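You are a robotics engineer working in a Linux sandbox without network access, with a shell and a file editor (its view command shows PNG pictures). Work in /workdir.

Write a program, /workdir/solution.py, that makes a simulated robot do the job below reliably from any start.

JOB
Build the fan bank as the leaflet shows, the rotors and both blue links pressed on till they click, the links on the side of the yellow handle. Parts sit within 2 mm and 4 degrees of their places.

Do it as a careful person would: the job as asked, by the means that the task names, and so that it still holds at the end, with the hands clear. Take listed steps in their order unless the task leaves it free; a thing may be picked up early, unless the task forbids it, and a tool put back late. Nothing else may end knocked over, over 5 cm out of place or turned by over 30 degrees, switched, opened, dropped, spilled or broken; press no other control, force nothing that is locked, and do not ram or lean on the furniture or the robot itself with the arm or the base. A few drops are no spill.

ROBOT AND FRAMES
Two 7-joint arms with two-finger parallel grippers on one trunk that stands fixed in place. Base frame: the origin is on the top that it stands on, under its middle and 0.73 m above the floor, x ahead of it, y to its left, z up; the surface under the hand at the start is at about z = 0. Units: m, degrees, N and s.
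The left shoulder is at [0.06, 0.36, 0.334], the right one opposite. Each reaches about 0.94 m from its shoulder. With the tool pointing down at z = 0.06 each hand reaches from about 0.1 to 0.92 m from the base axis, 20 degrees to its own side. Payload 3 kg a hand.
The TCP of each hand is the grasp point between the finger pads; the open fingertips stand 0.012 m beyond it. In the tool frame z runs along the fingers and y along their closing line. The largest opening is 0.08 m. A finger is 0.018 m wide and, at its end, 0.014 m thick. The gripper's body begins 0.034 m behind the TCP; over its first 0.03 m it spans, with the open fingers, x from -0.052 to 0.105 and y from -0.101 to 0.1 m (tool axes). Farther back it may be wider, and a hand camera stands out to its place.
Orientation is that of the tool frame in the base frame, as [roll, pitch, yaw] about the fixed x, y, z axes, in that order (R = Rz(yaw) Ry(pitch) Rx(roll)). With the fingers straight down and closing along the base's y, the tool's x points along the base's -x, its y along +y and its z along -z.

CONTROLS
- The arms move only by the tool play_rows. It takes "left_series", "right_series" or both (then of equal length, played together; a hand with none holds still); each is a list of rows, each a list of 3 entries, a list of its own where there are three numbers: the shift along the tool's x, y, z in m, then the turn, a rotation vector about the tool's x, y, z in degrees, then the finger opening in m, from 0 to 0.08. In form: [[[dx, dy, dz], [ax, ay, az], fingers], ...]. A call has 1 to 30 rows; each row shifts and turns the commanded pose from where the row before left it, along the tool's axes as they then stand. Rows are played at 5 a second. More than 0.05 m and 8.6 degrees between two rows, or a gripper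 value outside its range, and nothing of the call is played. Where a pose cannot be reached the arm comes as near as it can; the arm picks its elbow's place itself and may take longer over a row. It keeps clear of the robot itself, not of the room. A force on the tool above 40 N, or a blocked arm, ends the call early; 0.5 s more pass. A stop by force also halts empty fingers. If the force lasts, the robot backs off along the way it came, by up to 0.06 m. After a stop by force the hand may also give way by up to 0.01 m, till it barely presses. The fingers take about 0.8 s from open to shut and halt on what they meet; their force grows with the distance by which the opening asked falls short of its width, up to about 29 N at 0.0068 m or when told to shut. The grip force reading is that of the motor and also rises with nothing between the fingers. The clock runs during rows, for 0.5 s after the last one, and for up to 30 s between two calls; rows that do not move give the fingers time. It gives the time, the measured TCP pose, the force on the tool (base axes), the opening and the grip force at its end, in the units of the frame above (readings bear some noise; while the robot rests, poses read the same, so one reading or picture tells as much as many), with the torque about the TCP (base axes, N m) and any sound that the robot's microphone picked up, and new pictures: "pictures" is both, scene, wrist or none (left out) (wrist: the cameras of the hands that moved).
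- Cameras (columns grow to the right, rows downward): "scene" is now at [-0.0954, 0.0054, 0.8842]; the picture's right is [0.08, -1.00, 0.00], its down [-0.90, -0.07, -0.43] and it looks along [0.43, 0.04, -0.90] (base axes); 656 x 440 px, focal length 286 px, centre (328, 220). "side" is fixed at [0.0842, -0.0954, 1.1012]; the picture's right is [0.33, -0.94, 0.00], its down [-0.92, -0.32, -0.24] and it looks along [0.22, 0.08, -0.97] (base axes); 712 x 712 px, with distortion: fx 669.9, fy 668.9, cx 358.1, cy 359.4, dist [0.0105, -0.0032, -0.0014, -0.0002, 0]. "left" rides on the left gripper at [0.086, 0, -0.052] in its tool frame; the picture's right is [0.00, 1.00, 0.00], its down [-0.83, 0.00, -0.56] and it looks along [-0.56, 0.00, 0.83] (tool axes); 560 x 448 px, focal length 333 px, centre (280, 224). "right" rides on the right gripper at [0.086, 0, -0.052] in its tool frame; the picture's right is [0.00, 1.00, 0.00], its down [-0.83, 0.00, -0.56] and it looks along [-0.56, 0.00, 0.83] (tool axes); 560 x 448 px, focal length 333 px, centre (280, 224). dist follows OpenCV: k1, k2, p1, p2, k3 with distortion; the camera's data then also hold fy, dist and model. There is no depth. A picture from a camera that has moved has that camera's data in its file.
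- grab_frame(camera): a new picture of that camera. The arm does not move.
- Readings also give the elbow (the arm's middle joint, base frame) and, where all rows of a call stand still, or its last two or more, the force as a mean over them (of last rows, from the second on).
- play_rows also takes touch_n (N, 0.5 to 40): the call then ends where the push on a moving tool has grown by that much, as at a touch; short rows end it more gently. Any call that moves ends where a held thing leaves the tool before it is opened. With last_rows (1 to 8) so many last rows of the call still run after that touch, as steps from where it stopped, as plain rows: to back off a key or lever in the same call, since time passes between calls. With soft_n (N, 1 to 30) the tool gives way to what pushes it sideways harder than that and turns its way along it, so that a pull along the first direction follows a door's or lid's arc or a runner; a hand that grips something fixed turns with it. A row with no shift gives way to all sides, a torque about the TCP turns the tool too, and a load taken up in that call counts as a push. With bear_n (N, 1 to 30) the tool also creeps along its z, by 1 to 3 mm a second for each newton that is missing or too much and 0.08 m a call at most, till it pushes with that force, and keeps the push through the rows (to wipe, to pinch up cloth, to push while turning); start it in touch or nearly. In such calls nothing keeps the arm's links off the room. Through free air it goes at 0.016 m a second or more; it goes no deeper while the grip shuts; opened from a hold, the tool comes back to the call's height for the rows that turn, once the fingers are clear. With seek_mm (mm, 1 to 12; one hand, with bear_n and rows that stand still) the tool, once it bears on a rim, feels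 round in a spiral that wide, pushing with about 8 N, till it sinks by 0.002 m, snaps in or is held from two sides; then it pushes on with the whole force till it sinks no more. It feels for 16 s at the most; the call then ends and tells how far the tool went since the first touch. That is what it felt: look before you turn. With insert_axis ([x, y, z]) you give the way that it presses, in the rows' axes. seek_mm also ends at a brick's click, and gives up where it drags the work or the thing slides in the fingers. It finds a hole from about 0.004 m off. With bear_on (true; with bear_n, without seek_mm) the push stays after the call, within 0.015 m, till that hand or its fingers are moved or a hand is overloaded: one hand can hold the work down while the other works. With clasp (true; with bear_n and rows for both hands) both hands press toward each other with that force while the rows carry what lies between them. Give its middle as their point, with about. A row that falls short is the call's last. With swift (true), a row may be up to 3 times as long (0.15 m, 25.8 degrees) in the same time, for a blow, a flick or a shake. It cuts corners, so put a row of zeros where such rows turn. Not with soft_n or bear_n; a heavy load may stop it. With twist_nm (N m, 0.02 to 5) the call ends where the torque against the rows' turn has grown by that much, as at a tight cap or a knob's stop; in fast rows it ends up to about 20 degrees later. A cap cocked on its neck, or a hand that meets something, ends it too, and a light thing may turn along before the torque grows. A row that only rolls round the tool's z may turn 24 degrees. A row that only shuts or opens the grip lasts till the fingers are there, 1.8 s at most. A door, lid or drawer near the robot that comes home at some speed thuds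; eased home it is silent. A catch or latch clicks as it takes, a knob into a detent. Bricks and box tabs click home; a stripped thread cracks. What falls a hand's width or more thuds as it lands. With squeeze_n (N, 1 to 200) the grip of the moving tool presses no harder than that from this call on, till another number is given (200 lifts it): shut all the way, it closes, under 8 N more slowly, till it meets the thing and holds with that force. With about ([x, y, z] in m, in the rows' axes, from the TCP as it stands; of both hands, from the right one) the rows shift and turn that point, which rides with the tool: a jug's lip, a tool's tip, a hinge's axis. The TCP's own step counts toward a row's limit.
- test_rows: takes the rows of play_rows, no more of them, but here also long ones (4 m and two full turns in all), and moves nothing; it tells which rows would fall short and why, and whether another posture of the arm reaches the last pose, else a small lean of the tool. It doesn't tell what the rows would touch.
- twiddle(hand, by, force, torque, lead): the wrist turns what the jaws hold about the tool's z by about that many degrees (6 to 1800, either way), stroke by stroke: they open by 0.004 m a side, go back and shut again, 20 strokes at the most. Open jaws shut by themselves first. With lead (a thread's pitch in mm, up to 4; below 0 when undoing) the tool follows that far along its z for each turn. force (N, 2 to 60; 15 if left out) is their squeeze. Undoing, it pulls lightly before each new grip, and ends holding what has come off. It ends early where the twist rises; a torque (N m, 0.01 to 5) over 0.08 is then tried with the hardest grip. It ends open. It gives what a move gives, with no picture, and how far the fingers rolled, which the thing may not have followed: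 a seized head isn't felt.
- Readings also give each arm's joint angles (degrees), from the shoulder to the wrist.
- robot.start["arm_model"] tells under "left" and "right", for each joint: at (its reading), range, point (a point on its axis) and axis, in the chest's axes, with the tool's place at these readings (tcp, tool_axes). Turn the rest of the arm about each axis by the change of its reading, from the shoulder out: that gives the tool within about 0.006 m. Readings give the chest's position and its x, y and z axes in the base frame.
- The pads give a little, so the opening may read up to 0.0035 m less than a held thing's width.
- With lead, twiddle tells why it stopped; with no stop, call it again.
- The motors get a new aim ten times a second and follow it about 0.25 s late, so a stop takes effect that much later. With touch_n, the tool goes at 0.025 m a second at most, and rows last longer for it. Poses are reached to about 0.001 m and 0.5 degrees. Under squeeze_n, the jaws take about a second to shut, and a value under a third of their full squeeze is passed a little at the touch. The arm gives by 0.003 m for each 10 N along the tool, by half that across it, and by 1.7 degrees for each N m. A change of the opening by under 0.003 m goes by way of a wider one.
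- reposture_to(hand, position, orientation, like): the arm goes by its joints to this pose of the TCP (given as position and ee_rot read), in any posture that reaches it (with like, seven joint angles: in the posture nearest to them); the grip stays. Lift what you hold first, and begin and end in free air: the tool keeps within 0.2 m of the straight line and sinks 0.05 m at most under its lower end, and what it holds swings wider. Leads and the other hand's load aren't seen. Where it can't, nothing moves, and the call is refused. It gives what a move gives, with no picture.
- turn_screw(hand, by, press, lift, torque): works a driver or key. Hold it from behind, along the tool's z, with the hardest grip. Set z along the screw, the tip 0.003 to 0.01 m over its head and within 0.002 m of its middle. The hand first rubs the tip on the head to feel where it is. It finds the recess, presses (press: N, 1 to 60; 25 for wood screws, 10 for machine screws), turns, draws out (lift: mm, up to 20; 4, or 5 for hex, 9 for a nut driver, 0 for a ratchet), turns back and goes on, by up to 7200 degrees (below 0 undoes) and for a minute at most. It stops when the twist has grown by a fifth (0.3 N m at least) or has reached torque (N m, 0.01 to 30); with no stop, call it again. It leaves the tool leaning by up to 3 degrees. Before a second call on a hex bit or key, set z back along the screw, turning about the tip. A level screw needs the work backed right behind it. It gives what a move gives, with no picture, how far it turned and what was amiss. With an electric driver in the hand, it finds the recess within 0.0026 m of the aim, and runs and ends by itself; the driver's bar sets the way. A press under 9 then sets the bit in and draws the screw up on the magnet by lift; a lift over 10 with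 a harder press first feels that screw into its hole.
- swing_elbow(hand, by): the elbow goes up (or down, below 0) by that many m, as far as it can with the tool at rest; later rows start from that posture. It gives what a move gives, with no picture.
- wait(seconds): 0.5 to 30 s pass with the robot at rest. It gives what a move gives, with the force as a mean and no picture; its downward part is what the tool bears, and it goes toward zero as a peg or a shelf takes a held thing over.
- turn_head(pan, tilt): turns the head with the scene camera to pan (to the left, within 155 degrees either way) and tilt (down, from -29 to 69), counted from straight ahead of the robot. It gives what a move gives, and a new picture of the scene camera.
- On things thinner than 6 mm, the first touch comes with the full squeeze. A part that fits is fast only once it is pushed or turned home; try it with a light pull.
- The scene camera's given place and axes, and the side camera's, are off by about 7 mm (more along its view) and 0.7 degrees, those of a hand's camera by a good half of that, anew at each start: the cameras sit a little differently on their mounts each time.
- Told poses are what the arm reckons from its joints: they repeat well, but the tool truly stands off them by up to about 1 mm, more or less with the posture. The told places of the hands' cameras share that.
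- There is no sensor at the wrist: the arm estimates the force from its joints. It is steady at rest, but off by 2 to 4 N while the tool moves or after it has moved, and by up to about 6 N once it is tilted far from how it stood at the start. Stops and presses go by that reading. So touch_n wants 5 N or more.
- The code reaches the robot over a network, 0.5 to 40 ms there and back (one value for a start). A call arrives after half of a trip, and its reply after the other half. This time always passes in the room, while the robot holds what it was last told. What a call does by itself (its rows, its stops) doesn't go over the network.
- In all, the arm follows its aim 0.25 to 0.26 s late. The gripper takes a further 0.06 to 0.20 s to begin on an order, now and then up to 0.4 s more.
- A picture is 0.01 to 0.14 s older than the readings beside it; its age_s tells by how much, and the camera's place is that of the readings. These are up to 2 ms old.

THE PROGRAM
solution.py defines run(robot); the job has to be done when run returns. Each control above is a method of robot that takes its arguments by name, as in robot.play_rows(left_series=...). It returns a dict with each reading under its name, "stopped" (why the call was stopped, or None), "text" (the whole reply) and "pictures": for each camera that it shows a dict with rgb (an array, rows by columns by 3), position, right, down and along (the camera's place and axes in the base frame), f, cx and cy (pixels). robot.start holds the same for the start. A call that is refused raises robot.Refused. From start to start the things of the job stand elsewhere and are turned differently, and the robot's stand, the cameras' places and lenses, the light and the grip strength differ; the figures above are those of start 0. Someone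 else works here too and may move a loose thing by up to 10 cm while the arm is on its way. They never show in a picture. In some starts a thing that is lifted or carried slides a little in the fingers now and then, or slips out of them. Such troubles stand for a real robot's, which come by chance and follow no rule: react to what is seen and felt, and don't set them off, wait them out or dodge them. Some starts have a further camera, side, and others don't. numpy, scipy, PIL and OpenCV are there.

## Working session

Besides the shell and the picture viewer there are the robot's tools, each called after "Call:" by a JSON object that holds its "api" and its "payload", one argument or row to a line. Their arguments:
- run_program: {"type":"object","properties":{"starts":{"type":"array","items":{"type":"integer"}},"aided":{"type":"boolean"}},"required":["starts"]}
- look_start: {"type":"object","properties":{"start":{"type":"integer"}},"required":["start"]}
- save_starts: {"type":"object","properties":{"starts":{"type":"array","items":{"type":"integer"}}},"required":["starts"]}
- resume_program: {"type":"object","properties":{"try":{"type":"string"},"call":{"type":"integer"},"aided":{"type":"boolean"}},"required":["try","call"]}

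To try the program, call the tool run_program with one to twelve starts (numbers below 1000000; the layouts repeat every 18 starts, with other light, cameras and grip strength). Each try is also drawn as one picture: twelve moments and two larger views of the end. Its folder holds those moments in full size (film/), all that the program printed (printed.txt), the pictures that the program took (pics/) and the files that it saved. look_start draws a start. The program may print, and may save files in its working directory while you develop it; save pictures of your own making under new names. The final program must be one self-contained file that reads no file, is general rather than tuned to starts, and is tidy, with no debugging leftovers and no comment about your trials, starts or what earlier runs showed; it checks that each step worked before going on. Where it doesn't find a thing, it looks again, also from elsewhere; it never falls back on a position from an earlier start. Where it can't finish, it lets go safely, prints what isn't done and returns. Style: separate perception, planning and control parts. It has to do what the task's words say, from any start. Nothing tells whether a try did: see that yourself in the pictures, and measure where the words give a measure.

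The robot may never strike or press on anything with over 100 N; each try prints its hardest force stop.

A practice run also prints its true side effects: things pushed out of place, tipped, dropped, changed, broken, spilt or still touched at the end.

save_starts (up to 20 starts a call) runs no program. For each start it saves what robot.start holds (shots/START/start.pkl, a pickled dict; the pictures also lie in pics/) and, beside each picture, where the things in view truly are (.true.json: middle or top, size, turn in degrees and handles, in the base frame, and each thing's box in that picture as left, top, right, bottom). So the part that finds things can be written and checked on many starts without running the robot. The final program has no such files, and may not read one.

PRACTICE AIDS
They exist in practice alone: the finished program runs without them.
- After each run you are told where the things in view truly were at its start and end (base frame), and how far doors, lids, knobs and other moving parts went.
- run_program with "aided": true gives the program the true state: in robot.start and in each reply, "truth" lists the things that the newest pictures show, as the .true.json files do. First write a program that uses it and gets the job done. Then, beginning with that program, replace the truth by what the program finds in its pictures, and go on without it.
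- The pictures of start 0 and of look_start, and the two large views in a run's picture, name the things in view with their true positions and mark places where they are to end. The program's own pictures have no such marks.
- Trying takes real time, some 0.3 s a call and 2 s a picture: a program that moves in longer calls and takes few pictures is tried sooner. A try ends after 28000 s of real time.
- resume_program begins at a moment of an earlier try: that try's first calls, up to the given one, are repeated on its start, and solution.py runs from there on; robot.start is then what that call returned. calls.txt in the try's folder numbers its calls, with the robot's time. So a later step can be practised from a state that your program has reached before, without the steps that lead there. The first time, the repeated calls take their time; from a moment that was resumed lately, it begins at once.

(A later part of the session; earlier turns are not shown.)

```bash
cd /workdir && cat dev/p8_job.py
```

```text
# ======================================================================================
# Control: looking over the bench
# ======================================================================================

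START_HEIGHT = 0.42
UNSEEN = Box((200, 1500), (-1500, 1500), (-500, 320))      # where things may stand before they have been seen
HEAD_TURNS = ((0, 62), (-20, 62), (20, 62), (0, 50))

# The tool's yaws and leans to choose from and the distance, for each look at the pins.
PIN_LOOKS = (((0,), (25,), 0.23), ((-60, -75, -90, -105), (0, 12), 0.2), ((150, 165, 180, 195, 210), (0, 12), 0.2),
             ((60, 75, 90, 105), (0, 12), 0.2), ((0,), (0,), 0.19),
             ((-30, -45), (12, 25), 0.21), ((30, 45), (12, 25), 0.21))

# Points in the board's frame over which the table is searched, in mm.
SEARCH_POINTS = ((80, -300), (-120, -300), (-30, 0), (-120, 300), (80, 300), (0, 480), (-270, 150), (-270, -150),
                 (0, -480), (100, 0), (260, 350), (260, -350), (-280, 450), (-280, -450))


class Unfinished(Exception):
    """The job cannot go on."""


class Station:
    """Both arms at the bench: one works while the other is parked."""

    def __init__(self, robot):
        self.rig = Rig(robot, self.hear)
        self.arms = left, right = Arm(self.rig, "left"), Arm(self.rig, "right")
        left.planner, right.planner = Planner(left.chain, right.chain), Planner(right.chain, left.chain)
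        self.arm, self.bench = right, None

    def hear(self, sound):
        if self.bench and sound in ("snap", "click", "pop"):
            self.bench.note_snap_fit(self.arm.pose.p, closed=sound != "pop")

    def biases(self, change=0.3):
        return {arm: change * (arm is not self.arm) for arm in self.arms}

    def use(self, arm):
        if arm is not self.arm:
            self.arm.travel(PARKED)
            self.arm = arm
        return arm

    def prepare(self):
        """Find the bench, calibrate both hand cameras on the carrier's pins and find the parts."""
        for arm in self.arms:
            arm.glide(arm.pose.raised(START_HEIGHT - arm.height), stride=0.03)
        for arm, other in (self.arms, self.arms[::-1]):
            arm.planner.set_room([UNSEEN], other.joints)
            arm.travel(PARKED)
        self.find_bench()
        for arm, y in zip(self.arms[::-1], (-0.3, 0.3)):
            self.calibrate(self.use(arm))
            self.look_over(self.bench.board((-0.02, y, 0)), 0.42)
        self.look_over(self.bench.board((0.02, 0, 0)), 0.38)

    def find_bench(self):
        for pan, tilt in HEAD_TURNS:
            self.bench = find_bench(View(self.rig.picture("scene")))
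            if self.bench:
                return self.note_room()
            self.rig.call("turn_head", pan=pan, tilt=tilt)
        raise Unfinished("the work board and the leaflet are not to be seen")

    def note_room(self):
        for arm in self.arms:
            arm.planner.set_room(self.bench.large_things())

    def calibrate(self, arm):
        bench, sightings = self.bench, []
        for yaws, leans, distance in PIN_LOOKS:
            options = [(*arm.planner.outlook(bench.carrier((0, y, 0)), distance, arm.hand, arm.joints, yaws, leans), y)
                       for y in (0, -0.05, 0.05)]
            cost, q, _ = min(options, key=lambda option: option[0] + 3 * abs(option[2]))
            if cost < 1.3 and len(sightings) < 5:
                try:
                    arm.travel(q)
                except Trouble as trouble:
                    print(trouble)
                view = arm.look()
                pose = find_pins(view, bench.carrier)
                sightings += [(view, pose)] if pose else []
        if len(sightings) < 2:
            raise Unfinished("the carrier's pins are not to be seen")
        correction, carrier = calibrate(sightings, bench.carrier)
        arm.mount = arm.mount @ correction
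        bench.note_carrier(carrier)
        bench.board = bench.carrier @ CARRIER_ON_BOARD.inv()
        self.note_room()

    def view_of(self, point, distance, leans=(17, 34), yaws=ALL_ROUND):
        """A picture of the point from about that distance, by the arm that gets there best."""
        yaws = np.array(yaws) + self.arm.planner.random.uniform(-15, 15)
        options = [(*arm.planner.outlook(point, distance, arm.hand, arm.joints, yaws, leans), arm, bias)
                   for arm, bias in self.biases(0.6).items()]
        _, q, arm, _ = min(options, key=lambda option: option[0] + option[3])
        if q is not None:
            try:
                self.use(arm).travel(q)
            except Trouble as trouble:
                print(trouble)
        return self.arm.look()

    def look_over(self, point, distance, kinds=KINDS):
        take_stock(self.view_of(point, distance), self.bench, kinds)

    def search(self, kind):
        """Look over the table, stretch by stretch, till a loose part of that kind turns up."""
        for distance, point in itertools.product((0.33, 0.24), SEARCH_POINTS):
            self.look_over(self.bench.board(np.array([*point, 0]) * MM), distance, [kind])
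            if self.bench.loose_of(kind):
                return
        raise Unfinished(f"no loose {kind.name} is to be found")


# ======================================================================================
# Control: the job
# ======================================================================================

MOST_MOVES, MOST_TROUBLES, MOST_SILENCES = 50, 20, 4
NEAR = 3.5 * MM                  # how far over first contact the last look is taken
WEAK_HOLD = 3.5 * MM             # a part that has slid so far in the fingers may tip at a touch
WIDE_DOUBT, NARROW_DOUBT = spread(3, 1, 0.3, 0.7), spread(0.6, 0.4, 0.1, 0.2)

# For each look for the carrier: how far a loaded hand draws back toward its camera's side and rises, in m, and by
# how many degrees it leans to lift the camera.
STEPS_BACK = ((0.07, 0.02, 30), (0.1, 0.02, 0), (0.0, 0.12, 0), (0.1, 0.1, 20), (-0.08, 0.1, 0))

# The place along the carrier and the distance, in m, for each look at the fitted parts.
CHECK_LOOKS = ((0, 0.22), (-0.06, 0.17), (0.06, 0.17))


class Job(Station):
    """Fits the parts in the leaflet's order, one move at a time."""

    def __init__(self, robot):
        super().__init__(robot)
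        self.failed = []             # tool poses at which a grip did not work
        self.silences = []           # the seat of each press that was not answered by a click

    def work(self):
        self.prepare()
        troubles = 0
        for _ in range(MOST_MOVES):
            kind = next((kind for kind in KINDS if self.bench.open_seats(kind)), None)
            if kind is None and self.inspect():
                return
            try:
                if kind:
                    self.move(self.next_part(kind))
            except Trouble as trouble:
                print(trouble)
                troubles += 1
                if troubles == MOST_TROUBLES:
                    break
                self.recover(trouble.place)
        raise Unfinished("too many moves went wrong")

    def next_part(self, kind):
        """The loose part of that kind to go on with."""
        bench = self.bench
        if not bench.loose_of(kind):
            self.search(kind)
        part = min(bench.loose_of(kind), key=lambda part: urgency(bench, part, self.arm.pose, self.failed))
        return self.examine(part.pose.p) if kind is LINK else part

    def examine(self, point):
        """The link at about that point as seen from near and, unless it lies plainly, from a second side."""
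        bench, view = self.bench, self.view_of(point, 0.15, leans=(34, 25, 17))
        take_stock(view, bench, [LINK])
        near = [link for link in bench.loose_of(LINK) if np.linalg.norm(link.pose.p - point) < 0.04]
        link = min(near, key=lambda link: np.linalg.norm(link.pose.p - point), default=None)
        if link is None or troubles_with(link, self.failed) or not lies_plainly(view, link, bench):
            point = link.pose.p if link else point
            aside = self.view_of(point, 0.15, leans=(8, 0), yaws=self.arm.pose.yaw + np.arange(-120, 121, 30))
            pose = locate_link([view, aside], bench, point)
            if pose and (link is None or link.shift_to(pose) > 2.5 * MM):
                bench.loose = [other for other in bench.loose if other is not link] + [Part(LINK, pose, wedged=True)]
                link = bench.loose[-1]
        if link is None:
            raise Trouble("the link is not where it was seen", point)
        return link

    def move(self, part):
        """Take a part and bring it to its goal or, failing that, back to where it lay for a new grip."""
        plan = self.approach(part)
        if plan.goals[0].place == "aside":
            return self.drag(part, plan.grip, plan.goals[0])
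        self.take(part, plan.grip)
        if part.kind.clicks and self.bench.has_started(part):
            return self.release(self.drive_home(part, plan.goals), plan.grip)
        goals, hold = plan.goals, self.arm.load.pose
        for attempt in range(5):
            if attempt == 3:
                self.failed.append(part.pose @ plan.grip.tool)
            if attempt == 3 or (attempt and hold.gap_to(self.arm.load.pose)[0] > WEAK_HOLD):
                goals = [Goal("spot", part.pose, Pose(), 0.0)]
            try:
                goal = self.put(goals, plan.grip)
            except Trouble as trouble:
                if self.arm.load is None:
                    raise
                print(trouble)
            else:
                return self.release(goal, plan.grip)
        raise Trouble(f"the {part.kind.name} has nowhere to go")

    def approach(self, part):
        """Hover over a part, planning anew while it is found to lie otherwise than thought."""
        for _ in range(4):
            plan = plan_move(self.biases(), self.bench, part, self.failed)
            if not plan:
                self.failed.append(part.pose)
                raise Trouble(f"there is no way to take the {part.kind.name}", part.pose.p)
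            arm = self.use(plan.arm)
            arm.set_fingers(plan.grip.opening)
            arm.travel(plan.posture)
            if self.remeasure(part, plan.grip, measure) < 5 * MM:
                return plan
        raise Trouble(f"the {part.kind.name} does not keep its place")

    def remeasure(self, part, grip, gauge):
        """Bring a part's pose up to date with a new picture; tells by how much it has changed."""
        view, gauge = self.arm.look(), confirm if part.wedged else gauge
        pose = part.pose if is_hidden(view, part, self.bench) else gauge(view, part, self.bench)
        if pose is None:
            self.bench.loose.remove(part)
            self.failed.append(part.pose @ grip.tool)
            raise Trouble(f"the {part.kind.name} is not where it was seen", part.pose.p)
        change, part.pose = part.shift_to(pose), pose
        return change

    def drag(self, part, grip, goal):
        """Set the shut fingers on a part and draw it along to the goal."""
        arm, low = self.arm, part.pose @ grip.tool
        self.failed.append(low)
        arm.settle(arm.hand.hover(low))
        arm.sink(low.p[2] + 2 * NEAR, stride=5 * MM)
        arm.sink(low.p[2] - 2 * NEAR, stride=1.5 * MM)
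        arm.glide(arm.pose.shifted(goal.pose.p - part.pose.p - MM * Z), stride=3 * MM, touch_n=2 * TOUCH)
        arm.rise()
        arm.set_fingers(part.kind.opening)
        part.pose = part.pose.shifted((arm.pose.p - low.p) * [1, 1, 0])

    def take(self, part, grip):
        arm = self.arm
        low = part.pose @ grip.tool
        over = part.pose(part.kind.points())[:, 2].max() - low(finger_points(grip.opening))[:, 2].min() + NEAR
        arm.settle(arm.hand.hover(low))
        blocked = arm.sink(low.p[2] + over, stride=5 * MM) > 2 * MM
        if not blocked:
            if self.remeasure(part, grip, follow) > 5 * MM:
                self.failed.append(low)
                raise Trouble(f"the {part.kind.name} has moved")
            low = part.pose @ grip.tool
            arm.settle(low.raised(over))
            blocked = arm.sink(low.p[2]) > 2 * MM
        if blocked or not arm.grasp(part, grip):
            self.failed.append(low)
            arm.set_fingers(grip.opening)
            raise Trouble(f"the fingers did not get hold of the {part.kind.name}")
        self.bench.loose.remove(part)
        arm.relief = Relief(self.bench) if part.kind is LINK else None

    def drive_home(self, part, goals):
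        """Set a held part straight in the seat in which it stands already and press it home; gives that goal."""
        arm, goal = self.arm, min(goals, key=lambda goal: goal.pose.gap_to(part.pose)[1])
        arm.tighten()
        arm.glide(Pose((arm.pose @ arm.load.pose).p, goal.pose.R) @ arm.load.pose.inv(), stride=MM)
        self.press(goal)
        return goal

    def put(self, goals, grip):
        """Bring the load to the best of the goals and set it down there; gives that goal."""
        arm, load = self.arm, self.arm.load
        goal = self.carry(goals, grip)
        low, over = goal.pose @ load.pose.inv(), goal.entry + NEAR
        arm.settle(arm.hand.hover(low))
        early = arm.sink(low.p[2] + over, stride=5 * MM)
        if early > 2 * MM:
            if goal.place == "spot" and early < 10 * MM:
                return goal
            raise Trouble(f"something is in the way of the {load.kind.name}")
        if goal.place == "seat":
            arm.tighten()
        self.sight(goal, NARROW_DOUBT)
        low = goal.pose @ load.pose.inv()
        arm.settle(low.raised(over))
        if goal.place == "seat":
            self.press(goal)
        elif arm.sink(low.p[2] - 2 * MM, stride=1.5 * MM) > 5 * MM and goal.place == "stand":
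            raise Trouble("the link did not go into the stand")
        return goal

    def carry(self, goals, grip):
        """Lift the load, choose a goal for it as it is held, hover over that goal and measure it."""
        arm, bench = self.arm, self.bench
        arm.rise()
        self.look_past_load()
        for goal in goals:
            if goal.place == "seat":
                goal.frame = bench.carrier
        held = Grip(arm.load.pose.inv(), grip.width, grip.opening, 0.0)
        _, goal, q = choose_goal(arm.planner, bench, arm.load, held, goals, arm.joints)
        if goal is None:
            raise Trouble(f"there is no way to set the {arm.load.kind.name} down")
        for q in way_in(arm.planner, goal, q, arm.hand, arm.pose.p):
            arm.travel(q)
        if not self.sight(goal, WIDE_DOUBT) and goal.place == "seat":
            planned, goal.frame = goal.frame, self.seek_carrier()
            if planned.gap_to(goal.frame)[0] > 8 * MM:
                raise Trouble("the carrier has moved")
            arm.travel(q)
        return goal

    def look_past_load(self):
        """Measure how the load is held; gives the same picture, with the load as a thing in the way."""
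        arm, load = self.arm, self.arm.load
        view = arm.look()
        hold = measure_hold(view.blocked_by(blockers_of(*self.bench.fitted_parts())), arm.pose, load)
        load.pose = hold or load.pose
        return view.blocked_by(blockers_of(Part(load.kind, arm.pose @ load.pose)))

    def sight(self, goal, doubt):
        """Measure the load and its goal in one picture; tells whether the goal was seen."""
        view, frame = self.look_past_load(), None
        if goal.place == "seat":
            frame = measure_carrier(view, self.bench.fitted, goal.frame, doubt)
            self.bench.note_carrier(frame or goal.frame)
        elif goal.place == "stand":
            frame = measure_stand(view, goal.frame, doubt)
        goal.frame = frame or goal.frame
        return frame is not None

    def seek_carrier(self):
        """Draw the hand back till the carrier shows beside its load; gives the carrier's pose."""
        arm, bench, hover = self.arm, self.bench, self.arm.pose
        for back, up, lean in STEPS_BACK:
            tool = (hover @ Pose(R=turn(Y, lean))).shifted(back * unit(hover.R[:, 0] * [1, 1, 0]) + up * Z)
            _, q = arm.planner.perch(arm.hand.hover(tool), arm.hand, arm.joints)
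            if q is not None:
                arm.travel(q)
                carrier = find_carrier(self.look_past_load(), bench.fitted, bench.carrier)
                if carrier:
                    bench.note_carrier(carrier)
                    return carrier
        raise Trouble("the carrier is not to be seen")

    def press(self, goal):
        """Push the load down into its seat, harder each time, till it is home or clicks.

        A part that is all but down and stays silent is left so for a new grip: the fingertips may have landed first.
        """
        arm, kind = self.arm, self.arm.load.kind
        home = (goal.pose @ arm.load.pose.inv()).p[2]
        for force in (TOUCH, 14.0, 22.0):
            arm.sink(home - 3 * MM - GIVE * force, force, stride=1.5 * MM)
            left = arm.height - home
            if (kind, goal.index) in self.bench.clicked if kind.clicks else left < 1.5 * MM:
                return
            if left > 0.6 * kind.entry:
                break
        if left > 3 * MM or not kind.clicks:
            raise Trouble(f"the {kind.name} stopped {left / MM:.0f} mm over its seat")

    def release(self, goal, grip):
        """Let the load go, rise and see whether it stays at its goal."""
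        arm, bench = self.arm, self.bench
        part = Part(arm.load.kind, arm.pose @ arm.load.pose)
        key = part.kind, goal.index
        arm.let_go(grip.opening)
        arm.rise()
        bench.loose.append(part)
        if goal.place != "seat":
            return
        if self.wants_pressing(key):
            self.silences.append(key)
            raise Trouble(f"the {part.kind.name} has not clicked", part.pose.p)
        if not is_seated(arm.look(), bench, *key, goal.frame) and self.unconfirmed([key]):
            raise Trouble(f"the {part.kind.name} does not sit right", part.pose.p)
        bench.fitted.append(key)
        bench.loose = [other for other in bench.loose if other is not part and bench.open_seats(other.kind)]

    def wants_pressing(self, key):
        """Whether the part in that seat has yet to click, and a new grip is still worth trying."""
        return self.bench.lacks_click(key) and self.silences.count(key) < MOST_SILENCES

    def unconfirmed(self, keys):
        """Those of the seats in which no part is seen to sit, after looks from up to three places."""
        bench = self.bench
        for y, distance in CHECK_LOOKS:
            if keys:
                view = self.view_of(bench.carrier((0, y, 0.028)), distance, leans=(34, 17))
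                carrier = find_carrier(view, bench.fitted, bench.carrier) or bench.carrier
                bench.note_carrier(carrier)
                keys = [key for key in keys if not is_seated(view, bench, *key, carrier)]
        return keys

    def inspect(self):
        """See whether all is still in its seat and no click is missing; what is in doubt counts as loose again."""
        bench = self.bench
        doubtful = self.unconfirmed([key for key in bench.fitted if key[0] is not FILTER])
        doubtful += filter(self.wants_pressing, bench.fitted)
        if doubtful:
            bench.fitted = [key for key in bench.fitted if key not in doubtful]
            self.look_over(bench.carrier.p, 0.3)
        return not doubtful

    def recover(self, place):
        """Empty the hand gently, lift it and look at the stretch of table where the trouble was."""
        place = self.arm.pose.p if place is None else place
        self.empty_hand()
        self.look_over(place * [1, 1, 0], 0.3)

    def empty_hand(self):
        arm = self.arm
        with contextlib.suppress(Trouble):
            if arm.load:
                arm.sink(0.0, stride=5 * MM)
        arm.let_go(min(arm.opening or arm.width + 0.01, 0.08))
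        arm.rise()

    def finish(self):
        """Leave both hands empty and parked."""
        if self.bench:
            self.empty_hand()
            with contextlib.suppress(Trouble):
                self.arm.travel(PARKED)

    def shortfalls(self):
        """What is not done, in words."""
        for kind, index in SEAT_KEYS:
            if not self.bench or (kind, index) not in self.bench.fitted:
                yield f"{kind.name} {index + 1} is not fitted"
            elif self.bench.lacks_click((kind, index)):
                yield f"{kind.name} {index + 1} has not clicked"


def run(robot):
    job = Job(robot)
    try:
        job.work()
    except Exception as reason:
        print(f"Stopping: {reason}.")
    job.finish()
    shortfalls = ", ".join(job.shortfalls())
    print(f"Not done: {shortfalls}." if shortfalls else "The fan bank is built.")
```

```bash
cd /workdir && cat dev/p4_find.py
```

```text
# ======================================================================================
# Perception: what the things look like
# ======================================================================================

def patches(mask):
    """The middles and the areas in pixels of a mask's patches."""
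    _, _, stats, middles = cv2.connectedComponentsWithStats(mask.astype(np.uint8), connectivity=4)
    return middles[1:], stats[1:, cv2.CC_STAT_AREA]


def by_colour(colour, least, most):
    """A finder of the pixels amid patches of that colour, full or pale, with an area between these in square mm."""
    def find(view, _table):
        found = []
        for shade in (colour, "pale " + colour):
            pixels, areas = patches(view.mask(shade))
            for pixel, area in zip(pixels[areas > 15], areas[areas > 15]):
                scale = view.depth(view.on_plane([pixel], 0.025)[0]) / view.focal[0] / MM
                if least < area * scale ** 2 < most and all(np.hypot(*(pixel - p)) * scale > 4 for p in found):
                    found.append(pixel)
        return found[:8]
    return find


def by_ring(channel, radius, height, cell, least):
    """A finder of the pixels amid level rings at about that height, across which the channel rises outward.

    It looks at the table from straight above, in cells that many mm wide, and lets the edges vote.
    """
    cells = round(radius / cell)
    span = np.arange(-cells - 4, cells + 5)
    across = np.stack(np.meshgrid(span, span, indexing="ij"), -1)
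    ring = np.exp(-((np.linalg.norm(across, axis=-1) - radius / cell) / 1.5) ** 2)
    kernel = np.float32(unit(across) * (ring / ring.sum())[..., None])

    def find(view, table):
        xs, ys = np.meshgrid(*(np.arange(*bounds, cell) for bounds in table.bounds[:2]), indexing="ij")
        grid = table.pose(np.stack([xs, ys, np.full(xs.shape, height - BOARD_TOP)], -1) * MM)
        pixels = np.float32(view.project(grid))
        flat = cv2.remap(view.channel(channel), pixels, None, cv2.INTER_LINEAR, borderMode=cv2.BORDER_REPLICATE)
        slope = np.stack(np.gradient(cv2.GaussianBlur(flat, (0, 0), 1.0)), -1)
        slope /= np.linalg.norm(slope, axis=-1, keepdims=True) + 3.0
        votes = sum(cv2.filter2D(slope[..., k], -1, kernel[..., k]) for k in (0, 1))
        peaks = (votes > least) & (votes == ndimage.maximum_filter(votes, 2 * cells))
        return pixels[peaks][np.argsort(-votes[peaks])[:8]]
    return find


class Look:
    """How a kind of part shows in pictures.

    The finder gives pixels where its point mark may be. It may rest in any of the attitudes, turned by any of the
    yaws; doubt tells how far such a guess may be off. solids are the bodies with which it hides other things.
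    held are its outlines about the point where it is gripped. In the fingers anything may be behind it, so only
    those in the steady channels keep their sign there.
    """

    def __init__(self, kind, outlines, solids, finder, mark, yaws, doubt, steady=(), attitudes=(np.eye(3),)):
        self.outlines, self.solids, self.pivot = outlines, solids, Pose(np.array(kind.grip) * MM)
        self.held = [(outline if outline.channel in steady else outline.unsigned()).at(self.pivot.inv())
                     for outline in outlines]
        self.finder, self.mark = finder, np.array(mark) * MM
        self.yaws, self.doubt, self.attitudes = yaws, doubt, attitudes
        self.resting_doubt = np.minimum(doubt, spread(5, 0.15, 0.15, 15))


def filter_look():
    plate, handle = Solid(FILTER.boxes[0].corners()), Solid(bevelled(FILTER.boxes[1], 0.9))
    outlines = [Outline(plate.vertices, "g or teal", -1, behind=[handle], spacing=6),
                Outline(handle.vertices, "yellow", 1, behind=[Solid(plate.vertices + 2 * MM * X)], spacing=4)]
    outlines += [Outline(circle(2.5, 0, at), "light", -1, behind=[handle], spacing=1.5) for at in PINS]
    return Look(FILTER, outlines, [plate, handle], by_colour("yellow", 200, 2500), (-54, 0, 8),
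                range(0, 360, 15), spread(6, 3, 2, 8), steady=("yellow",))


def housing_look():
    body = np.vstack([lathe([(3, 0), (3, -25)], (x, y), 16) for x in (-43, 43) for y in (-43, 43)])
    outlines = [Outline(body, "white", 1, keep=lambda points: points[:, 2] > -0.5 * MM),
                Outline(body, spacing=5, keep=lambda points: points[:, 2] <= -0.5 * MM),
                Outline(circle(BORE, 0, n=72), "white", -1),
                Outline(lathe([(12, -21), (12, -13), (9.7, -10)], n=36), "red", 1)]
    outlines += [Outline(circle(2.15, 0, at), "white", -1, spacing=1.5) for at in HOLES]
    return Look(HOUSING, outlines, [Solid(HOUSING.points())], by_ring("white", BORE, 35, 2.0, 0.27), (0, 0, 0),
                range(0, 90, 15), spread(5, 6, 8, 10), steady=("red",))


def rotor_look():
    outlines = [Outline(circle(11.15, 0, n=48), "pink", -1, spacing=1.5),
                Outline(lathe([(15.2, 0), (16, -0.8)], n=48))]
    solids = [Solid(lathe([(16, 0), (16, -20)])), Solid(lathe([(42, -8), (42, -20)]))]
    return Look(ROTOR, outlines, solids, by_ring("pink", 11.15, 32, 1.2, 0.36), (0, 0, 0), (0,),
                spread(5, 1.5, 2, 0.01), steady=("pink",))


def link_look():
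    body = Solid(bevelled(LINK.boxes[0], 0.8))
    pins = [Solid(lathe([(1.5, 0), (1.5, -4.5), (0.6, -6.7)], (x, 0), 12)) for x in (-LINK_PIN, LINK_PIN)]
    outlines = [Outline(body.vertices, "blue", 1, behind=pins, spacing=1.5)]
    outlines += [Outline(pin.vertices, "gold", 1, behind=[body], spacing=1.5) for pin in pins]
    return Look(LINK, outlines, [Solid(LINK.points())], by_colour("blue", 60, 750), (0, 0, 6.5), range(0, 360, 30),
                spread(3, 0.6, 1.5, 15), attitudes=(np.eye(3), turn(X, 90), turn(X, 180), turn(Y, 90)))


LOOKS = {FILTER: filter_look(), HOUSING: housing_look(), ROTOR: rotor_look(), LINK: link_look()}

LEANING = [turn(Z, yaw) @ turn(Y, 20) @ turn(Z, -yaw) for yaw in range(0, 360, 60)]
ANY_ATTITUDES = [turn(Z, yaw) @ turn(Y, slope) @ turn(X, roll) for yaw in range(0, 360, 30)
                 for slope in (0, 30, 60) for roll in range(0, 360 if slope else 181, 45)]

BOARD_OUTLINES = [Outline(corners(*BOARD.bounds[:2], (0,)), "teal", 1)]
LEAFLET_OUTLINES = [Outline(LEAFLET.pose(corners((0,), *LEAFLET.bounds[1:])), "white", 1)]
PIN_OUTLINES = [Outline(lathe([(1.9, 0), (1.9, 11.5), (1.05, 14.5)], at, 16), "red", 1, spacing=2,
                        keep=lambda points: points[:, 2] > 3.5 * MM) for at in PINS]
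PLATE_OUTLINE = Outline(corners((-61.7, 54), (-151.2, 151.2), (-2.4, 0)), "teal", -1, spacing=8,
                        keep=lambda points: points[:, 0] < 40 * MM)
STAND_OUTLINES = [Outline(corners((x - 2, x + 2), (-8, 8), (-8, 0)), "teal", -1, spacing=2) for x in (-11, 0, 11)]
NEAR_SLACK = 2.4                 # pixels by which the rounded edges of a held part may be off
LEAFLET_SOLID = Solid(LEAFLET.corners())
BOARD_SIDES = [Solid(corners(xs, ys, (-BOARD_TOP, -2.5))) for side in (-1, 1)
               for xs, ys in (((148 * side, 149 * side), (-409, 409)), ((-149, 149), (408 * side, 409 * side)))]
LIP_SOLID = Solid(corners((49, 54), (-152, 152), (0, 11)))
WALLS_SOLID = BoredSolid(corners((-46, 46), (-46, 46), (-25, -1.2)), BORE)       # a housing, as it hides a link


def blockers_of(*parts):
    return [(part.pose, solid) for part in parts for solid in LOOKS[part.kind].solids]


def finger_blockers(tool, opening):
    half = opening / MM / 2
    return [(tool, Solid(np.vstack([corners((-9.5, 9.5), (side * (half - 1), side * (half + 15)), (-7, 12)),
                                    corners((-11, 11), (side * (half + 10), side * (half + 28)), (-37,))])))
            for side in (-1, 1)]


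# ======================================================================================
# Perception: finding and measuring the things
# ======================================================================================

def find_bench(view):
    """The board and the leaflet behind it in a picture of the whole table, or None."""
    teal = ndimage.binary_opening(view.mask("teal"), iterations=2)
    if teal.sum() < 500:
        return None
    points = view.on_plane(np.argwhere(teal)[:, ::-1], BOARD_TOP * MM)
    (x, y), (width, height), yaw = cv2.minAreaRect(np.float32(points[:, :2]))
    rough = level((x, y, BOARD_TOP * MM), wrap(yaw + 90 * (width > height), 180))
    sideways = [Pose(y * MM * Y) for y in range(-120, 121, 20)]
    board = best_fit(view, BOARD_OUTLINES, [rough @ shift for shift in sideways], spread(30, 10, 0.7, 3))
    guesses = [board.pose @ LEAFLET_ON_BOARD @ shift.shifted(x * MM * X) for x in (0, 30) for shift in sideways]
    leaflet = best_fit(view, LEAFLET_OUTLINES, guesses, spread(20, 2, 0.5, 5))
    if min(board.share, leaflet.share) < 0.4:
        return None
    return Bench(board.pose, board.pose.inv() @ leaflet.pose)


def find_pins(view, carrier):
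    """The carrier's pose by its pins, from a guess that may be some centimetres off, or None."""
    middles, areas = patches(view.mask("red"))
    middles = middles[(areas > 8) & (areas < 900)]
    pins = carrier(np.c_[PINS, np.full(len(PINS), 7)] * MM)
    expected = view.project(pins)[view.sees(pins)]
    shifts = (middles[:, None] - expected).reshape(-1, 2)
    shifts = shifts[np.linalg.norm(shifts, axis=1) < 60]
    if len(shifts) == 0:
        return None
    apart = np.linalg.norm(shifts[:, None, None] + expected[:, None] - middles, axis=-1).min(2)
    shifts = shifts[np.argsort(np.minimum(apart, 10).sum(1))[:6]] / view.focal * view.depth(carrier.p)
    fit = best_fit(view, PIN_OUTLINES, [carrier.shifted(view.camera.R[:, :2] @ shift) for shift in shifts],
                   spread(15, 15, 2, 3))
    return fit.pose if fit.good else None


def calibrate(sightings, carrier):
    """A correction to a hand camera's mount and the carrier's pose, from views of the pins and their pose in each."""
    matches = [Matches(view, PIN_OUTLINES, pose, 2) for view, pose in sightings]
    weights = np.concatenate([match.weights for match in matches])
    doubt = np.r_[spread(30, 0.03, 0.02, 0.1), spread(1, 1, 0.2, 0.2)]
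    found = np.zeros(12)

    def misses(step):
        pose, mount = carrier.nudged((found + step)[:6]), Pose().nudged((found + step)[6:])
        return np.concatenate([match.misses(pose, match.view.camera @ mount) for match in matches])

    for reach in (200, 40, 10, 6, 6):
        found += robust_step(misses, weights, found, doubt, reach)
    return Pose().nudged(found[6:]), carrier.nudged(found[:6])


def resting_guesses(view, pixel, kind, floors):
    """The poses in which a part rests on one of the floors and shows its mark at the pixel."""
    look = LOOKS[kind]
    for floor, attitude, yaw in itertools.product(floors, look.attitudes, look.yaws):
        R = turn(Z, yaw) @ attitude
        height = floor - ((kind.points() - look.mark) @ R[2]).min()
        yield Pose(view.on_plane([pixel], height)[0] - R @ look.mark, R)


def shows_at(view, pixel, kind, pose, slack):
    mark = pose(LOOKS[kind].mark)
    return np.linalg.norm(view.on_plane([pixel], mark[2]) - mark) < slack


def seated_guesses(view, pixel, kind, bench):
    """The poses in which a part is in a seat, wholly or partly, and shows its mark near the pixel."""
    poses = [bench.seat(kind, index).raised(share * kind.entry)
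             for index in range(len(kind.seats)) for share in (0, 0.25, 0.5)]
    return [pose for pose in poses if shows_at(view, pixel, kind, pose, 0.01)]


def amid(view, kind, bench):
    """The view with those fixed things in its way that may hide some of a loose part."""
    blockers = [(bench.leaflet, LEAFLET_SOLID)]
    if kind is LINK:
        blockers += [(bench.board, side) for side in BOARD_SIDES]
        blockers += [(part.pose, WALLS_SOLID) for part in bench.fitted_parts() if part.kind is HOUSING]
    return view.blocked_by(blockers)


def is_hidden(view, part, bench):
    """Whether most of a part's outlines are behind the board or the leaflet."""
    counts = [len(Matches(one, LOOKS[part.kind].outlines, part.pose, 1).points)
              for one in (view, amid(view, part.kind, bench))]
    return counts[1] < 0.5 * counts[0]


def spot(view, kind, bench):
    """The parts of one kind that a picture shows on the table, other than those that are fitted."""
    table, parts = TABLE.at(bench.board), []
    fitted = [part for part in bench.fitted_parts() if part.kind is kind]
    for pixel in LOOKS[kind].finder(view, table):
        point = view.on_plane([pixel], 0.025)
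        on_table = Obstacles([table]).distance(point)[0] < 0.03 and amid(view, None, bench).sees(point)[0]
        if on_table and not any(shows_at(view, pixel, kind, part.pose, 4 * MM) for part in fitted):
            floors = bench.floors_near(point[0], kind)
            guesses = [*resting_guesses(view, pixel, kind, floors), *seated_guesses(view, pixel, kind, bench)]
            fit = refine(amid(view, kind, bench), kind, bench, guesses)
            part, least = Part(kind, fit.pose), FAIR_SHARE if kind is LINK else GOOD_SHARE
            if fit.share > least and not any(part.is_like(other) for other in parts + fitted):
                parts.append(part)
    return parts


def take_stock(view, bench, kinds):
    """Bring the list of loose parts of these kinds up to date with a picture."""
    for kind in kinds:
        if bench.open_seats(kind):
            seen = spot(view, kind, bench)
            gone = [part for part in bench.loose_of(kind) if any(part.is_like(other) for other in seen)
                    or view.sees(part.pose(kind.points()), border=10).all()]
            bench.loose = [part for part in bench.loose if part not in gone] + seen


def lies_plainly(view, link, bench):
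    """Whether a link is seen to rest in a stand, in a seat or in the open, so that one picture tells its pose."""
    in_stand = any(link.shift_to(bench.board @ stand) < 3 * MM for stand in STANDS)
    fits = Fit(amid(view, LINK, bench), LOOKS[LINK].outlines, link.pose).share > 0.7
    return fits and (in_stand or bench.has_started(link) or bench.is_free(link, link.pose))


def crossing(views, pixels):
    """The point nearest to the sight lines through these pixels, and by how much it misses them."""
    across = np.array([np.eye(3) - np.outer(ray, ray) for ray in (view.rays(p)[0] for view, p in zip(views, pixels))])
    eyes = np.array([view.camera.p for view in views])
    point = np.linalg.lstsq(across.sum(0), apply(across, eyes).sum(0), rcond=None)[0]
    return point, np.linalg.norm(apply(across, point - eyes), axis=1).sum()


def locate_link(views, bench, near):
    """The pose of a loose link near that point, however it leans or is wedged, from two pictures; or None."""
    look, views = LOOKS[LINK], [amid(view, LINK, bench) for view in views]
    crossings = [crossing(views, pixels) for pixels in itertools.product(*(look.finder(view, None) for view in views))]
    marks = [(miss + 0.3 * np.linalg.norm(point - near), point) for point, miss in crossings
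             if all(np.linalg.norm(point - part.pose(look.mark)) > 8 * MM for part in bench.fitted_parts())]
    doubt, mark = min(marks, key=lambda entry: entry[0], default=(np.inf, None))
    if doubt > 0.02:
        return None
    fit = best_fit(views, look.outlines, [Pose(mark - R @ look.mark, R) for R in ANY_ATTITUDES], spread(3, 3, 20, 20),
                   merit=lambda fit: fit.evidence)
    return fit.pose if fit.share > FAIR_SHARE else None


def at_rest(view, pose, kind, bench):
    """Level poses that look about like this one: with the part's pins or its body on a floor, or else as high as it."""
    axis = np.abs(pose.R[2]).argmax()
    R = Rotation.align_vectors([Z], [np.sign(pose.R[2, axis]) * pose.R[:, axis]])[0].as_matrix() @ pose.R
    drops = [pose.p[2] - floor + (points @ R[2]).min() for floor in bench.floors_near(pose.p, kind)
             for points in (kind.points(), kind.boxes[0].corners())]
    least = min((drop for drop in drops if abs(drop) < 2.5 * MM), default=0.0)
    sight = pose.p - view.camera.p
    return [Pose(pose.p - sight * drop / sight[2], R)
            for drop in {least, *(drop for drop in drops if 2.5 * MM < abs(drop) < 9 * MM)}]


def refine(view, kind, bench, guesses):
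    """The best fit of a part from these guesses; one that has it lie at rest is preferred to one that has it lean."""
    look = LOOKS[kind]
    free = best_fit(view, look.outlines, guesses, look.doubt)
    if kind is ROTOR and free.share < 0.8:
        leaning = best_fit(view, look.outlines, [Pose(guess.p, R) for guess in guesses for R in LEANING],
                           spread(5, 6, 12, 0.01))
        free = leaning if leaning.share > max(free.share + 0.08, 0.68) else free
    if free.share > 0.4:
        fits = [fit_model(view, look.outlines, pose, look.resting_doubt, (5, 3, 2, 2))
                for pose in at_rest(view, free.pose, kind, bench)]
        resting = max(fits, key=lambda fit: fit.share - 8 * abs(fit.pose.p[2] - free.pose.p[2]))
        if resting.share > free.share - 0.12:
            return resting
    return free


def measure(view, part, bench, least=GOOD_SHARE):
    """The pose of a part that lies about where it was last seen, or None."""
    guesses = [part.pose] + [part.pose.shifted(shift) for shift in circle(4, 0, n=6)]
    fit = refine(amid(view, part.kind, bench), part.kind, bench, guesses)
    return fit.pose if fit.share > least else None


def follow(view, part, bench):
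    """The pose of a part that has just been measured, or None. Its height and tilt stand unless they fit badly."""
    look = LOOKS[part.kind]
    fit = fit_model(amid(view, part.kind, bench), look.outlines, part.pose, look.resting_doubt)
    return fit.pose if fit.good else measure(view, part, bench, WEAK_SHARE)


def confirm(view, part, bench):
    """The pose of a wedged part if the picture shows it to be still there, or None."""
    fit = fit_model(amid(view, part.kind, bench), LOOKS[part.kind].outlines, part.pose, spread(0.3, 0.1, 0.5, 0.5),
                    (5, 3, 2))
    return fit.pose if fit.share > WEAK_SHARE else None


def measure_hold(view, tool, load):
    """The pose of a held part in the tool's frame, or None. It may have slid down the pads or turned in them."""
    look = LOOKS[load.kind]
    pads = Pose(R=turn(Y, np.degrees(np.arctan2(-tool.R[2, 0], -tool.R[2, 2]))))      # its z leads down along them
    view, guess = view.within(tool @ pads), pads.inv() @ load.pose @ look.pivot
    doubt = 0.15 * np.r_[MM, MM, MM, np.full(3, 1 / load.kind.radius)]
    fit = Fit(view, look.held, fit_model(view, look.held, guess, doubt, (10, 6, 5, 3, 3, 2, 2)).pose, NEAR_SLACK)
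    moved = guess.gap_to(fit.pose)[0] > 0.8 * MM
    if moved or fit.share < 0.7:
        turns = [angle * Y for angle in (0, -5, 5, -12, 12)]
        turns += [angle * Z for angle in (-4, 4, -9, 9, -15, 15) if load.kind is HOUSING]
        slides = [guess.nudged(np.r_[z * MM * Z, np.radians(twist)]) for z in (-2, 0, 2, 4, 6, 8) for twist in turns]
        slid = Fit(view, look.held, best_fit(view, look.held, slides, doubt * [2, 1, 8, 2, 3, 4]).pose, NEAR_SLACK)
        gain = slid.share - fit.share - 1.5e-4 * load.kind.radius * guess.gap_to(slid.pose)[1]
        if gain > (-0.04 if moved else 0.12) and slid.support.sum() > 0.9 * fit.support.sum():
            fit = slid
    return pads @ fit.pose @ look.pivot.inv() if fit.good else None


def carrier_outlines(fitted):
    """The outlines of the carrier's plate, its free pins and the housings on it, with these seats filled."""
    bodies = {key: [Solid(key[0].seats[key[1]](solid.vertices)) for solid in LOOKS[key[0]].solids] for key in fitted}

    def others(*but):
        return [LIP_SOLID] + [solid for key, solids in bodies.items() if key not in but for solid in solids]

    outlines = [PLATE_OUTLINE.hidden_by(others()[1:])]
    outlines += [pin.hidden_by(others((FILTER, 0))) for k, pin in enumerate(PIN_OUTLINES)
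                 if (HOUSING, k // len(HOLES)) not in fitted]
    outlines += [outline.at(HOUSING.seats[index]).hidden_by(others((HOUSING, index), (FILTER, 0)))
                 for kind, index in fitted if kind is HOUSING for outline in LOOKS[HOUSING].outlines]
    return outlines


def measure_carrier(view, fitted, guess, doubt):
    """The carrier's pose where it is about as guessed, or None where too little of it shows."""
    fit = fit_model(view, carrier_outlines(fitted), guess, doubt, (6, 4, 3, 2, 2))
    return fit.pose if fit.good else None


def find_carrier(view, fitted, guess):
    """The carrier's pose, though it may have been shifted by some centimetres, or None."""
    outlines, doubt = carrier_outlines(fitted), spread(4, 1, 0.3, 2)
    fit = fit_model(view, outlines, guess, doubt, (6, 4, 3, 2, 2))
    if fit.share < 0.7:
        steps = np.arange(-112, 113, 14) * MM
        guesses = [guess @ level((x, y, 0), yaw) for x in steps for y in steps for yaw in (-12, 0, 12)]
        plates = [fit_model(view, [PLATE_OUTLINE], guess, spread(10, 0.1, 0.1, 8), (14, 6)) for guess in guesses]
        plates = [plate.pose for plate in sorted(plates, key=lambda plate: -plate.support.sum())[:12]]
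        nearby = [guess.shifted(shift) for radius in (5, 10) for shift in circle(radius, 0, n=radius + 1)]
        fit = max(fit, best_fit(view, outlines, plates + nearby, doubt), key=lambda one: one.good * one.support.sum())
    return fit.pose if fit.good else None


def measure_stand(view, guess, doubt):
    fit = fit_model(view, STAND_OUTLINES, guess, doubt, (6, 4, 3, 2, 2))
    return fit.pose if fit.good else None


def is_seated(view, bench, kind, index, carrier):
    """Whether a picture shows a part of that kind in its seat on the carrier, which is about where it is said."""
    fitted = [key for key in bench.fitted if key != (kind, index)]
    carrier = measure_carrier(view, fitted + [(kind, index)], carrier, spread(1, 0.7, 0.2, 0.4)) or carrier
    over = [Part(other, carrier @ other.seats[k]) for other, k in fitted if KINDS.index(other) >= KINDS.index(kind)]
    seated = Part(kind, carrier @ kind.seats[index])
    pose = measure(view.blocked_by(blockers_of(*over)), seated, bench, FAIR_SHARE)
    if pose is None or seated.shift_to(pose) > 2.2 * MM:
        return False
    return kind is not LINK or abs(wrap(pose.yaw - seated.pose.yaw, 180)) < 3
```

```bash
cd /workdir && cat dev/p7_control.py; cat dev/stress.py dev/d_rest.py; cat dev/t_plan.py
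```

```text
# ======================================================================================
# Control: the arms
# ======================================================================================

TOUCH = 7.0                      # N; the lightest push that the arm's own estimate tells from free motion
GIVE = 0.3 * MM                  # by how much the arm gives for each newton
FIRM = 200.0                     # N; asks for all the squeeze that the fingers have


class Trouble(Exception):
    """A step did not work; the bench has to be looked at afresh, at the given place or else under the hand."""

    def __init__(self, what, place=None):
        super().__init__(what)
        self.place = place


class Rig:
    """The robot's controls, with its latest readings. Each word for a sound that it picks up is passed to hear."""

    def __init__(self, robot, hear):
        self.robot, self.readings, self.hear = robot, dict(robot.start), hear

    def call(self, control, **arguments):
        try:
            reply = getattr(self.robot, control)(**arguments)
        except self.robot.Refused as refusal:
            return {"stopped": f"refused: {refusal}", "text": ""}
        self.readings.update(reply)
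        for line in re.findall(r"^heard:(.*)", reply["text"], re.MULTILINE):
            for word in re.findall(r"\w+", line):
                self.hear(word)
        return reply

    def picture(self, camera):
        return self.call("grab_frame", camera=camera)["pictures"][camera]


class Arm:
    """One arm: its moves, its fingers and its camera."""

    def __init__(self, rig, side):
        self.rig, self.side = rig, side
        chest = Pose(rig.readings["chest position"], np.array(rig.readings["chest axes"]).T)
        self.chain = Chain(rig.readings["arm_model"][side], chest)
        self.planner = None
        self.opening = min(self.width, 0.08)
        self.mount = None            # the camera's pose in the tool's frame
        self.load = None             # the part in the fingers, with its pose in the tool's frame
        self.relief = None           # what the load is to be carried just over, if it is not carried high

    def reading(self, name):
        return self.rig.readings[f"{self.side}_{name}"]

    @property
    def pose(self):
        R = Rotation.from_euler("xyz", self.reading("ee_rot"), degrees=True).as_matrix()
        return Pose(self.reading("position"), R)

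    @property
    def height(self):
        return self.reading("position")[2]

    @property
    def joints(self):
        return np.radians(self.reading("joint angles"))

    @property
    def width(self):
        return self.reading("width")

    @property
    def hand(self):
        if self.load is None:
            return Hand(self.opening)
        return Hand(self.width, self.load.pose(self.load.kind.points()), self.relief)

    def look(self):
        picture = self.rig.picture(self.side)
        self.mount = self.mount or self.pose.inv() @ told_camera(picture)
        return View(picture, self.pose @ self.mount, finger_blockers(self.pose, self.width))

    def play(self, rows, **options):
        """Play the rows; tells whether they ran to their end."""
        reply = self.rig.call("play_rows", **{f"{self.side}_series": rows}, **options)
        self.check_load()
        return not reply["stopped"] and "out of reach" not in reply["text"]

    def check_load(self):
        if self.load and self.width < 4 * MM:
            name, self.load = self.load.kind.name, None
            raise Trouble(f"the {name} slipped out of the fingers")

    def rest(self, rows=1, **options):
        return self.play([[[0, 0, 0], [0, 0, 0], self.opening]] * rows, **options)

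    def set_fingers(self, opening):
        if opening != self.opening:
            self.opening = opening
            self.rest(2, squeeze_n=FIRM)

    def grasp(self, part, grip):
        """Shut the fingers on a part, which centres it; tells whether what they meet is as wide as it should be."""
        self.opening = 0.0
        if not self.rest(2, squeeze_n=part.kind.squeeze):
            self.glide(self.pose.raised(1.0 * MM))
            self.rest(2)
        if grip.least < self.width < grip.width + 1.5 * MM:
            hold = self.pose.inv() @ part.pose
            self.load = Part(part.kind, hold.shifted(-hold(grip.tool.p)[1] * Y))
        return self.load is not None

    def tighten(self):
        if self.load.kind.squeeze < FIRM:
            self.rest(2, squeeze_n=FIRM)

    def let_go(self, opening):
        self.load = None
        self.set_fingers(opening)

    def glide(self, target, stride=0.015, **options):
        """Move the tool along a straight line; tells whether it got there."""
        R, step = self.pose.R, self.pose.step_to(target)
        distance, angle = self.pose.gap_to(target)
        count = int(np.clip(np.ceil(max(distance / stride, angle / 5)), 1, 30))
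        twist, rows = R.T @ step[3:] / count, []
        for _ in range(count):
            rows.append([(R.T @ step[:3] / count).tolist(), np.degrees(twist).tolist(), self.opening])
            R = R @ Rotation.from_rotvec(twist).as_matrix()
        return self.play(rows, **options)

    def settle(self, target):
        """Bring the tool to a nearby pose in free air, correcting till the readings agree."""
        for _ in range(3):
            distance, angle = self.pose.gap_to(target)
            if (distance < 0.4 * MM and angle < 0.25) or not self.glide(target):
                break
        if self.pose.gap_to(target)[0] > 2 * MM:
            self.planner.shunned.append(self.joints)
            raise Trouble(f"the {self.side} hand was held up")

    def sink(self, height, force=TOUCH, stride=2.5 * MM):
        """Feel straight down to that height; tells how far over it the tool has come to rest.

        The force estimate also jumps in free air, so a touch counts only where a second push gets no farther.
        """
        for _ in range(4):
            before = self.height
            if self.glide(self.pose.raised(height - before), stride, touch_n=force) or before - self.height < MM:
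                break
        return self.height - height

    def rise(self):
        """Lift the hand straight up to its hover height."""
        high = self.hand.hover(self.pose)
        if high.p[2] - self.height > 3 * MM:
            self.glide(high, stride=0.01)

    def travel(self, goal):
        """Go through free air to the posture goal; with a load in short stages, and low and straight if possible."""
        self.rise()
        way = self.load and self.planner.beeline(self.joints, goal, self.hand)
        way = way or self.planner.route(self.joints, goal, self.hand)
        if way is None:
            self.planner.shunned.append(goal)
            raise Trouble(f"the {self.side} arm has no free way")
        for end in way:
            start = self.joints
            places, _ = self.chain.tool_of(self.chain.frames(np.linspace(start, end, 12)))
            length = np.linalg.norm(np.diff(places, axis=0), axis=1).sum()
            count = int(max(np.degrees(np.abs(end - start).max()) / 50, length / STAGE if self.load else 0) + 0.99)
            for q in np.linspace(start, end, count + 1)[1:]:
                self.swing(q)
        self.rest()

    def swing(self, q):
        tool = self.chain.pose(q)
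        reply = self.rig.call("reposture_to", hand=self.side, position=tool.p.tolist(), like=np.degrees(q).tolist(),
                              orientation=Rotation.from_matrix(tool.R).as_euler("xyz", degrees=True).tolist())
        if reply["stopped"]:
            self.rest(3)
            self.planner.shunned.append(q)
            raise Trouble(f"the {self.side} arm did not get through: {reply['stopped']}")
        self.check_load()
MOST_MOVES,MOST_TROUBLES=200,80
class S: left=dict(DROPS); rng=None; streak=0
def _target(job,kind,goals):
    r,b=S.rng,job.bench; here=job.arm.pose(job.arm.load.pose.p)
    if kind is LINK:
        zone=r.choice(['gap','gap','ribs','rail','bank','bank','rim','edge'])
        xy={'gap':(r.uniform(142,170),r.uniform(-260,-120)),'ribs':(r.uniform(92,118),r.uniform(-262,-178)),
            'rail':(r.uniform(30,120),r.uniform(-95,-75)),'bank':(r.uniform(-105,-15),r.uniform(-140,60)),
            'rim':(r.choice([r.uniform(-128,-105),r.uniform(-15,5)]),r.uniform(-160,60)),
            'edge':[(r.uniform(142,160),r.uniform(-400,-270)),(r.uniform(-160,-142),r.uniform(-350,-100)),(r.uniform(-100,140),r.uniform(-420,-402))][r.integers(3)]}[zone]
        return zone,b.board(np.array([*xy,0])*MM)
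    t=1-r.random()**1.7
    return 'path %.2f'%t,here+t*(goals[0].pose.p-here)+r.normal(size=3)*0.004
_carry=Job.carry
def carry(job,goals,grip):
    arm=job.arm; kind=arm.load.kind; S.streak=0
    S.rng=S.rng or np.random.default_rng(int(abs(job.bench.carrier.p[:2].sum())*1e9))
    done=len(kind.seats)-len(job.bench.open_seats(kind))
    if S.left[kind]>DROPS[kind]*(len(kind.seats)-1-done)/len(kind.seats) and goals[0].place!='spot' and (kind is not LINK or goals[0].place=='seat' or S.rng.random()<0.7):
        arm.rise()
        for k in range(60):
            if k%12==0: zone,p=_target(job,kind,goals)
            yaw=S.rng.uniform(-1,1)*(15+15*(k%12))
            if kind is not LINK and k%12<3 and zone[5:]>'0.5':
                yaw=min((wrap((g.pose@arm.load.pose.inv()).yaw-arm.pose.yaw) for g in goals),key=abs)*float(zone[5:])
            tool=Pose(arm.pose.p,turn(Z,yaw)@arm.pose.R); tool=tool.shifted((p-tool(arm.load.pose.p))*[1,1,0])
            c,q=arm.planner.perch(arm.hand.hover(tool),arm.hand,arm.joints)
            if c<6: break
        if q is not None:
            arm.travel(q); S.left[kind]-=1
            log('DROP',kind.name,zone,ps(job.bench.board.inv()@arm.pose@arm.load.pose))
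            arm.let_go(arm.width+0.008)
            raise Trouble('dropped on purpose')
    return _carry(job,goals,grip)
Job.carry=carry
_recover=Job.recover
def recover(job,place):
    S.streak+=1
    if S.streak>6: raise Unfinished('stuck')
    _recover(job,place)
    log('   TRUTH',[(t['name'].split()[-1],(np.array(t['centre'])*1000).round().astype(int).tolist(),t.get('tilt')) for t in job.rig.readings.get('truth') or [] if t['name'].split()[-1]==next((k for k in KINDS if job.bench.open_seats(k)),LINK).name.split()[-1]])
Job.recover=recover
_next=Job.next_part
def next_part(job,kind):
    if kind is LINK and not DROPS[LINK]: raise Unfinished('enough')
    return _next(job,kind)
Job.next_part=next_part
SEARCH_POINTS=SEARCH_POINTS[:10]
DROPS={FILTER:2,HOUSING:5,ROTOR:5,LINK:0}
for f in ('p1_base','p2_parts','p3_edges','p4_find','p5_arm','p6_plan','tools'): exec(open(f'/workdir/dev/{f}.py').read())
class A:
    def __init__(s,side,pl): s.side,s.planner,s.joints=side,pl,PARKED
def setup(s):
    d=load(f'/workdir/shots/{s}/start.pkl'); T=truth(s); chest=Pose(d['chest position'],np.array(d['chest axes']).T)
    C={k:Chain(d['arm_model'][k],chest) for k in ('left','right')}
    B=[t for t in T if 'board' in t['name']][0]['centre']; L=[t for t in T if 'leaflet' in t['name']][0]['centre']
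    bench=Bench(level([B[0],B[1],0.014]),level([L[0]-0.095-B[0],L[1]-B[1],0]))
    for t in T:
        c=np.array(t['centre'])
        if 'housing' in t['name']: bench.loose.append(Part(HOUSING,level([c[0],c[1],0.039],t['yaw'])))
        if 'rotor' in t['name']: bench.loose.append(Part(ROTOR,level(c+[0,0,0.010],t['yaw'])))
        if 'filter' in t['name']: P=level([c[0],c[1],0.026],t['yaw']+90); bench.loose.append(Part(FILTER,P@Pose([0.006,0,0])))
        if 'link' in t['name']:
            if t['tilt']: c[2]-=0.0005
            P=Pose(c,turn(Z,t['yaw'])@turn(X,t['tilt'])); bench.loose.append(Part(LINK,P@Pose([0,0,-0.003])))
    arms=[A('left',Planner(C['left'],C['right'])),A('right',Planner(C['right'],C['left']))]
    for a in arms: a.planner.set_room(bench.large_things())
    return bench,arms
if __name__=='__main__':
  for s in map(int,sys.argv[1:]):
    bench,arms=setup(s); line='%2d'%s; t0=time.time(); act=None
    for kind in KINDS:
        line+=' '+kind.name.split()[-1][0].upper()+':'
        for it in range(8):
            if not bench.open_seats(kind): break
            part=bench.loose_of(kind)[0]; m=plan_move({a:0.3*(a is not act) for a in arms},bench,part)
            if not m.arm: line+=' NONE'; bench.loose.remove(part); bench.fitted.append((kind,bench.open_seats(kind)[0])); continue
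            act=m.arm; c,g,q=choose_goal(m.arm.planner,bench,part,m.grip,m.goals,m.posture)
            tool=part.pose@m.grip.tool; lean=np.degrees(np.arcsin(tool.R[2,0]))
            line+=' %s%.1f'%(m.arm.side[0],m.cost)+('/%d'%round(lean) if abs(lean)>1 else '')+('*' if abs(m.posture[4])>1.8 else '')+{'seat':'','stand':'>st','spot':'>SPOT'}[g.place]
            if g.place=='seat': bench.loose.remove(part); bench.fitted.append((kind,g.index))
            else: part.pose=g.pose if g.place=='spot' else g.frame
    print(line,'%.0fs'%(time.time()-t0),flush=True)
```

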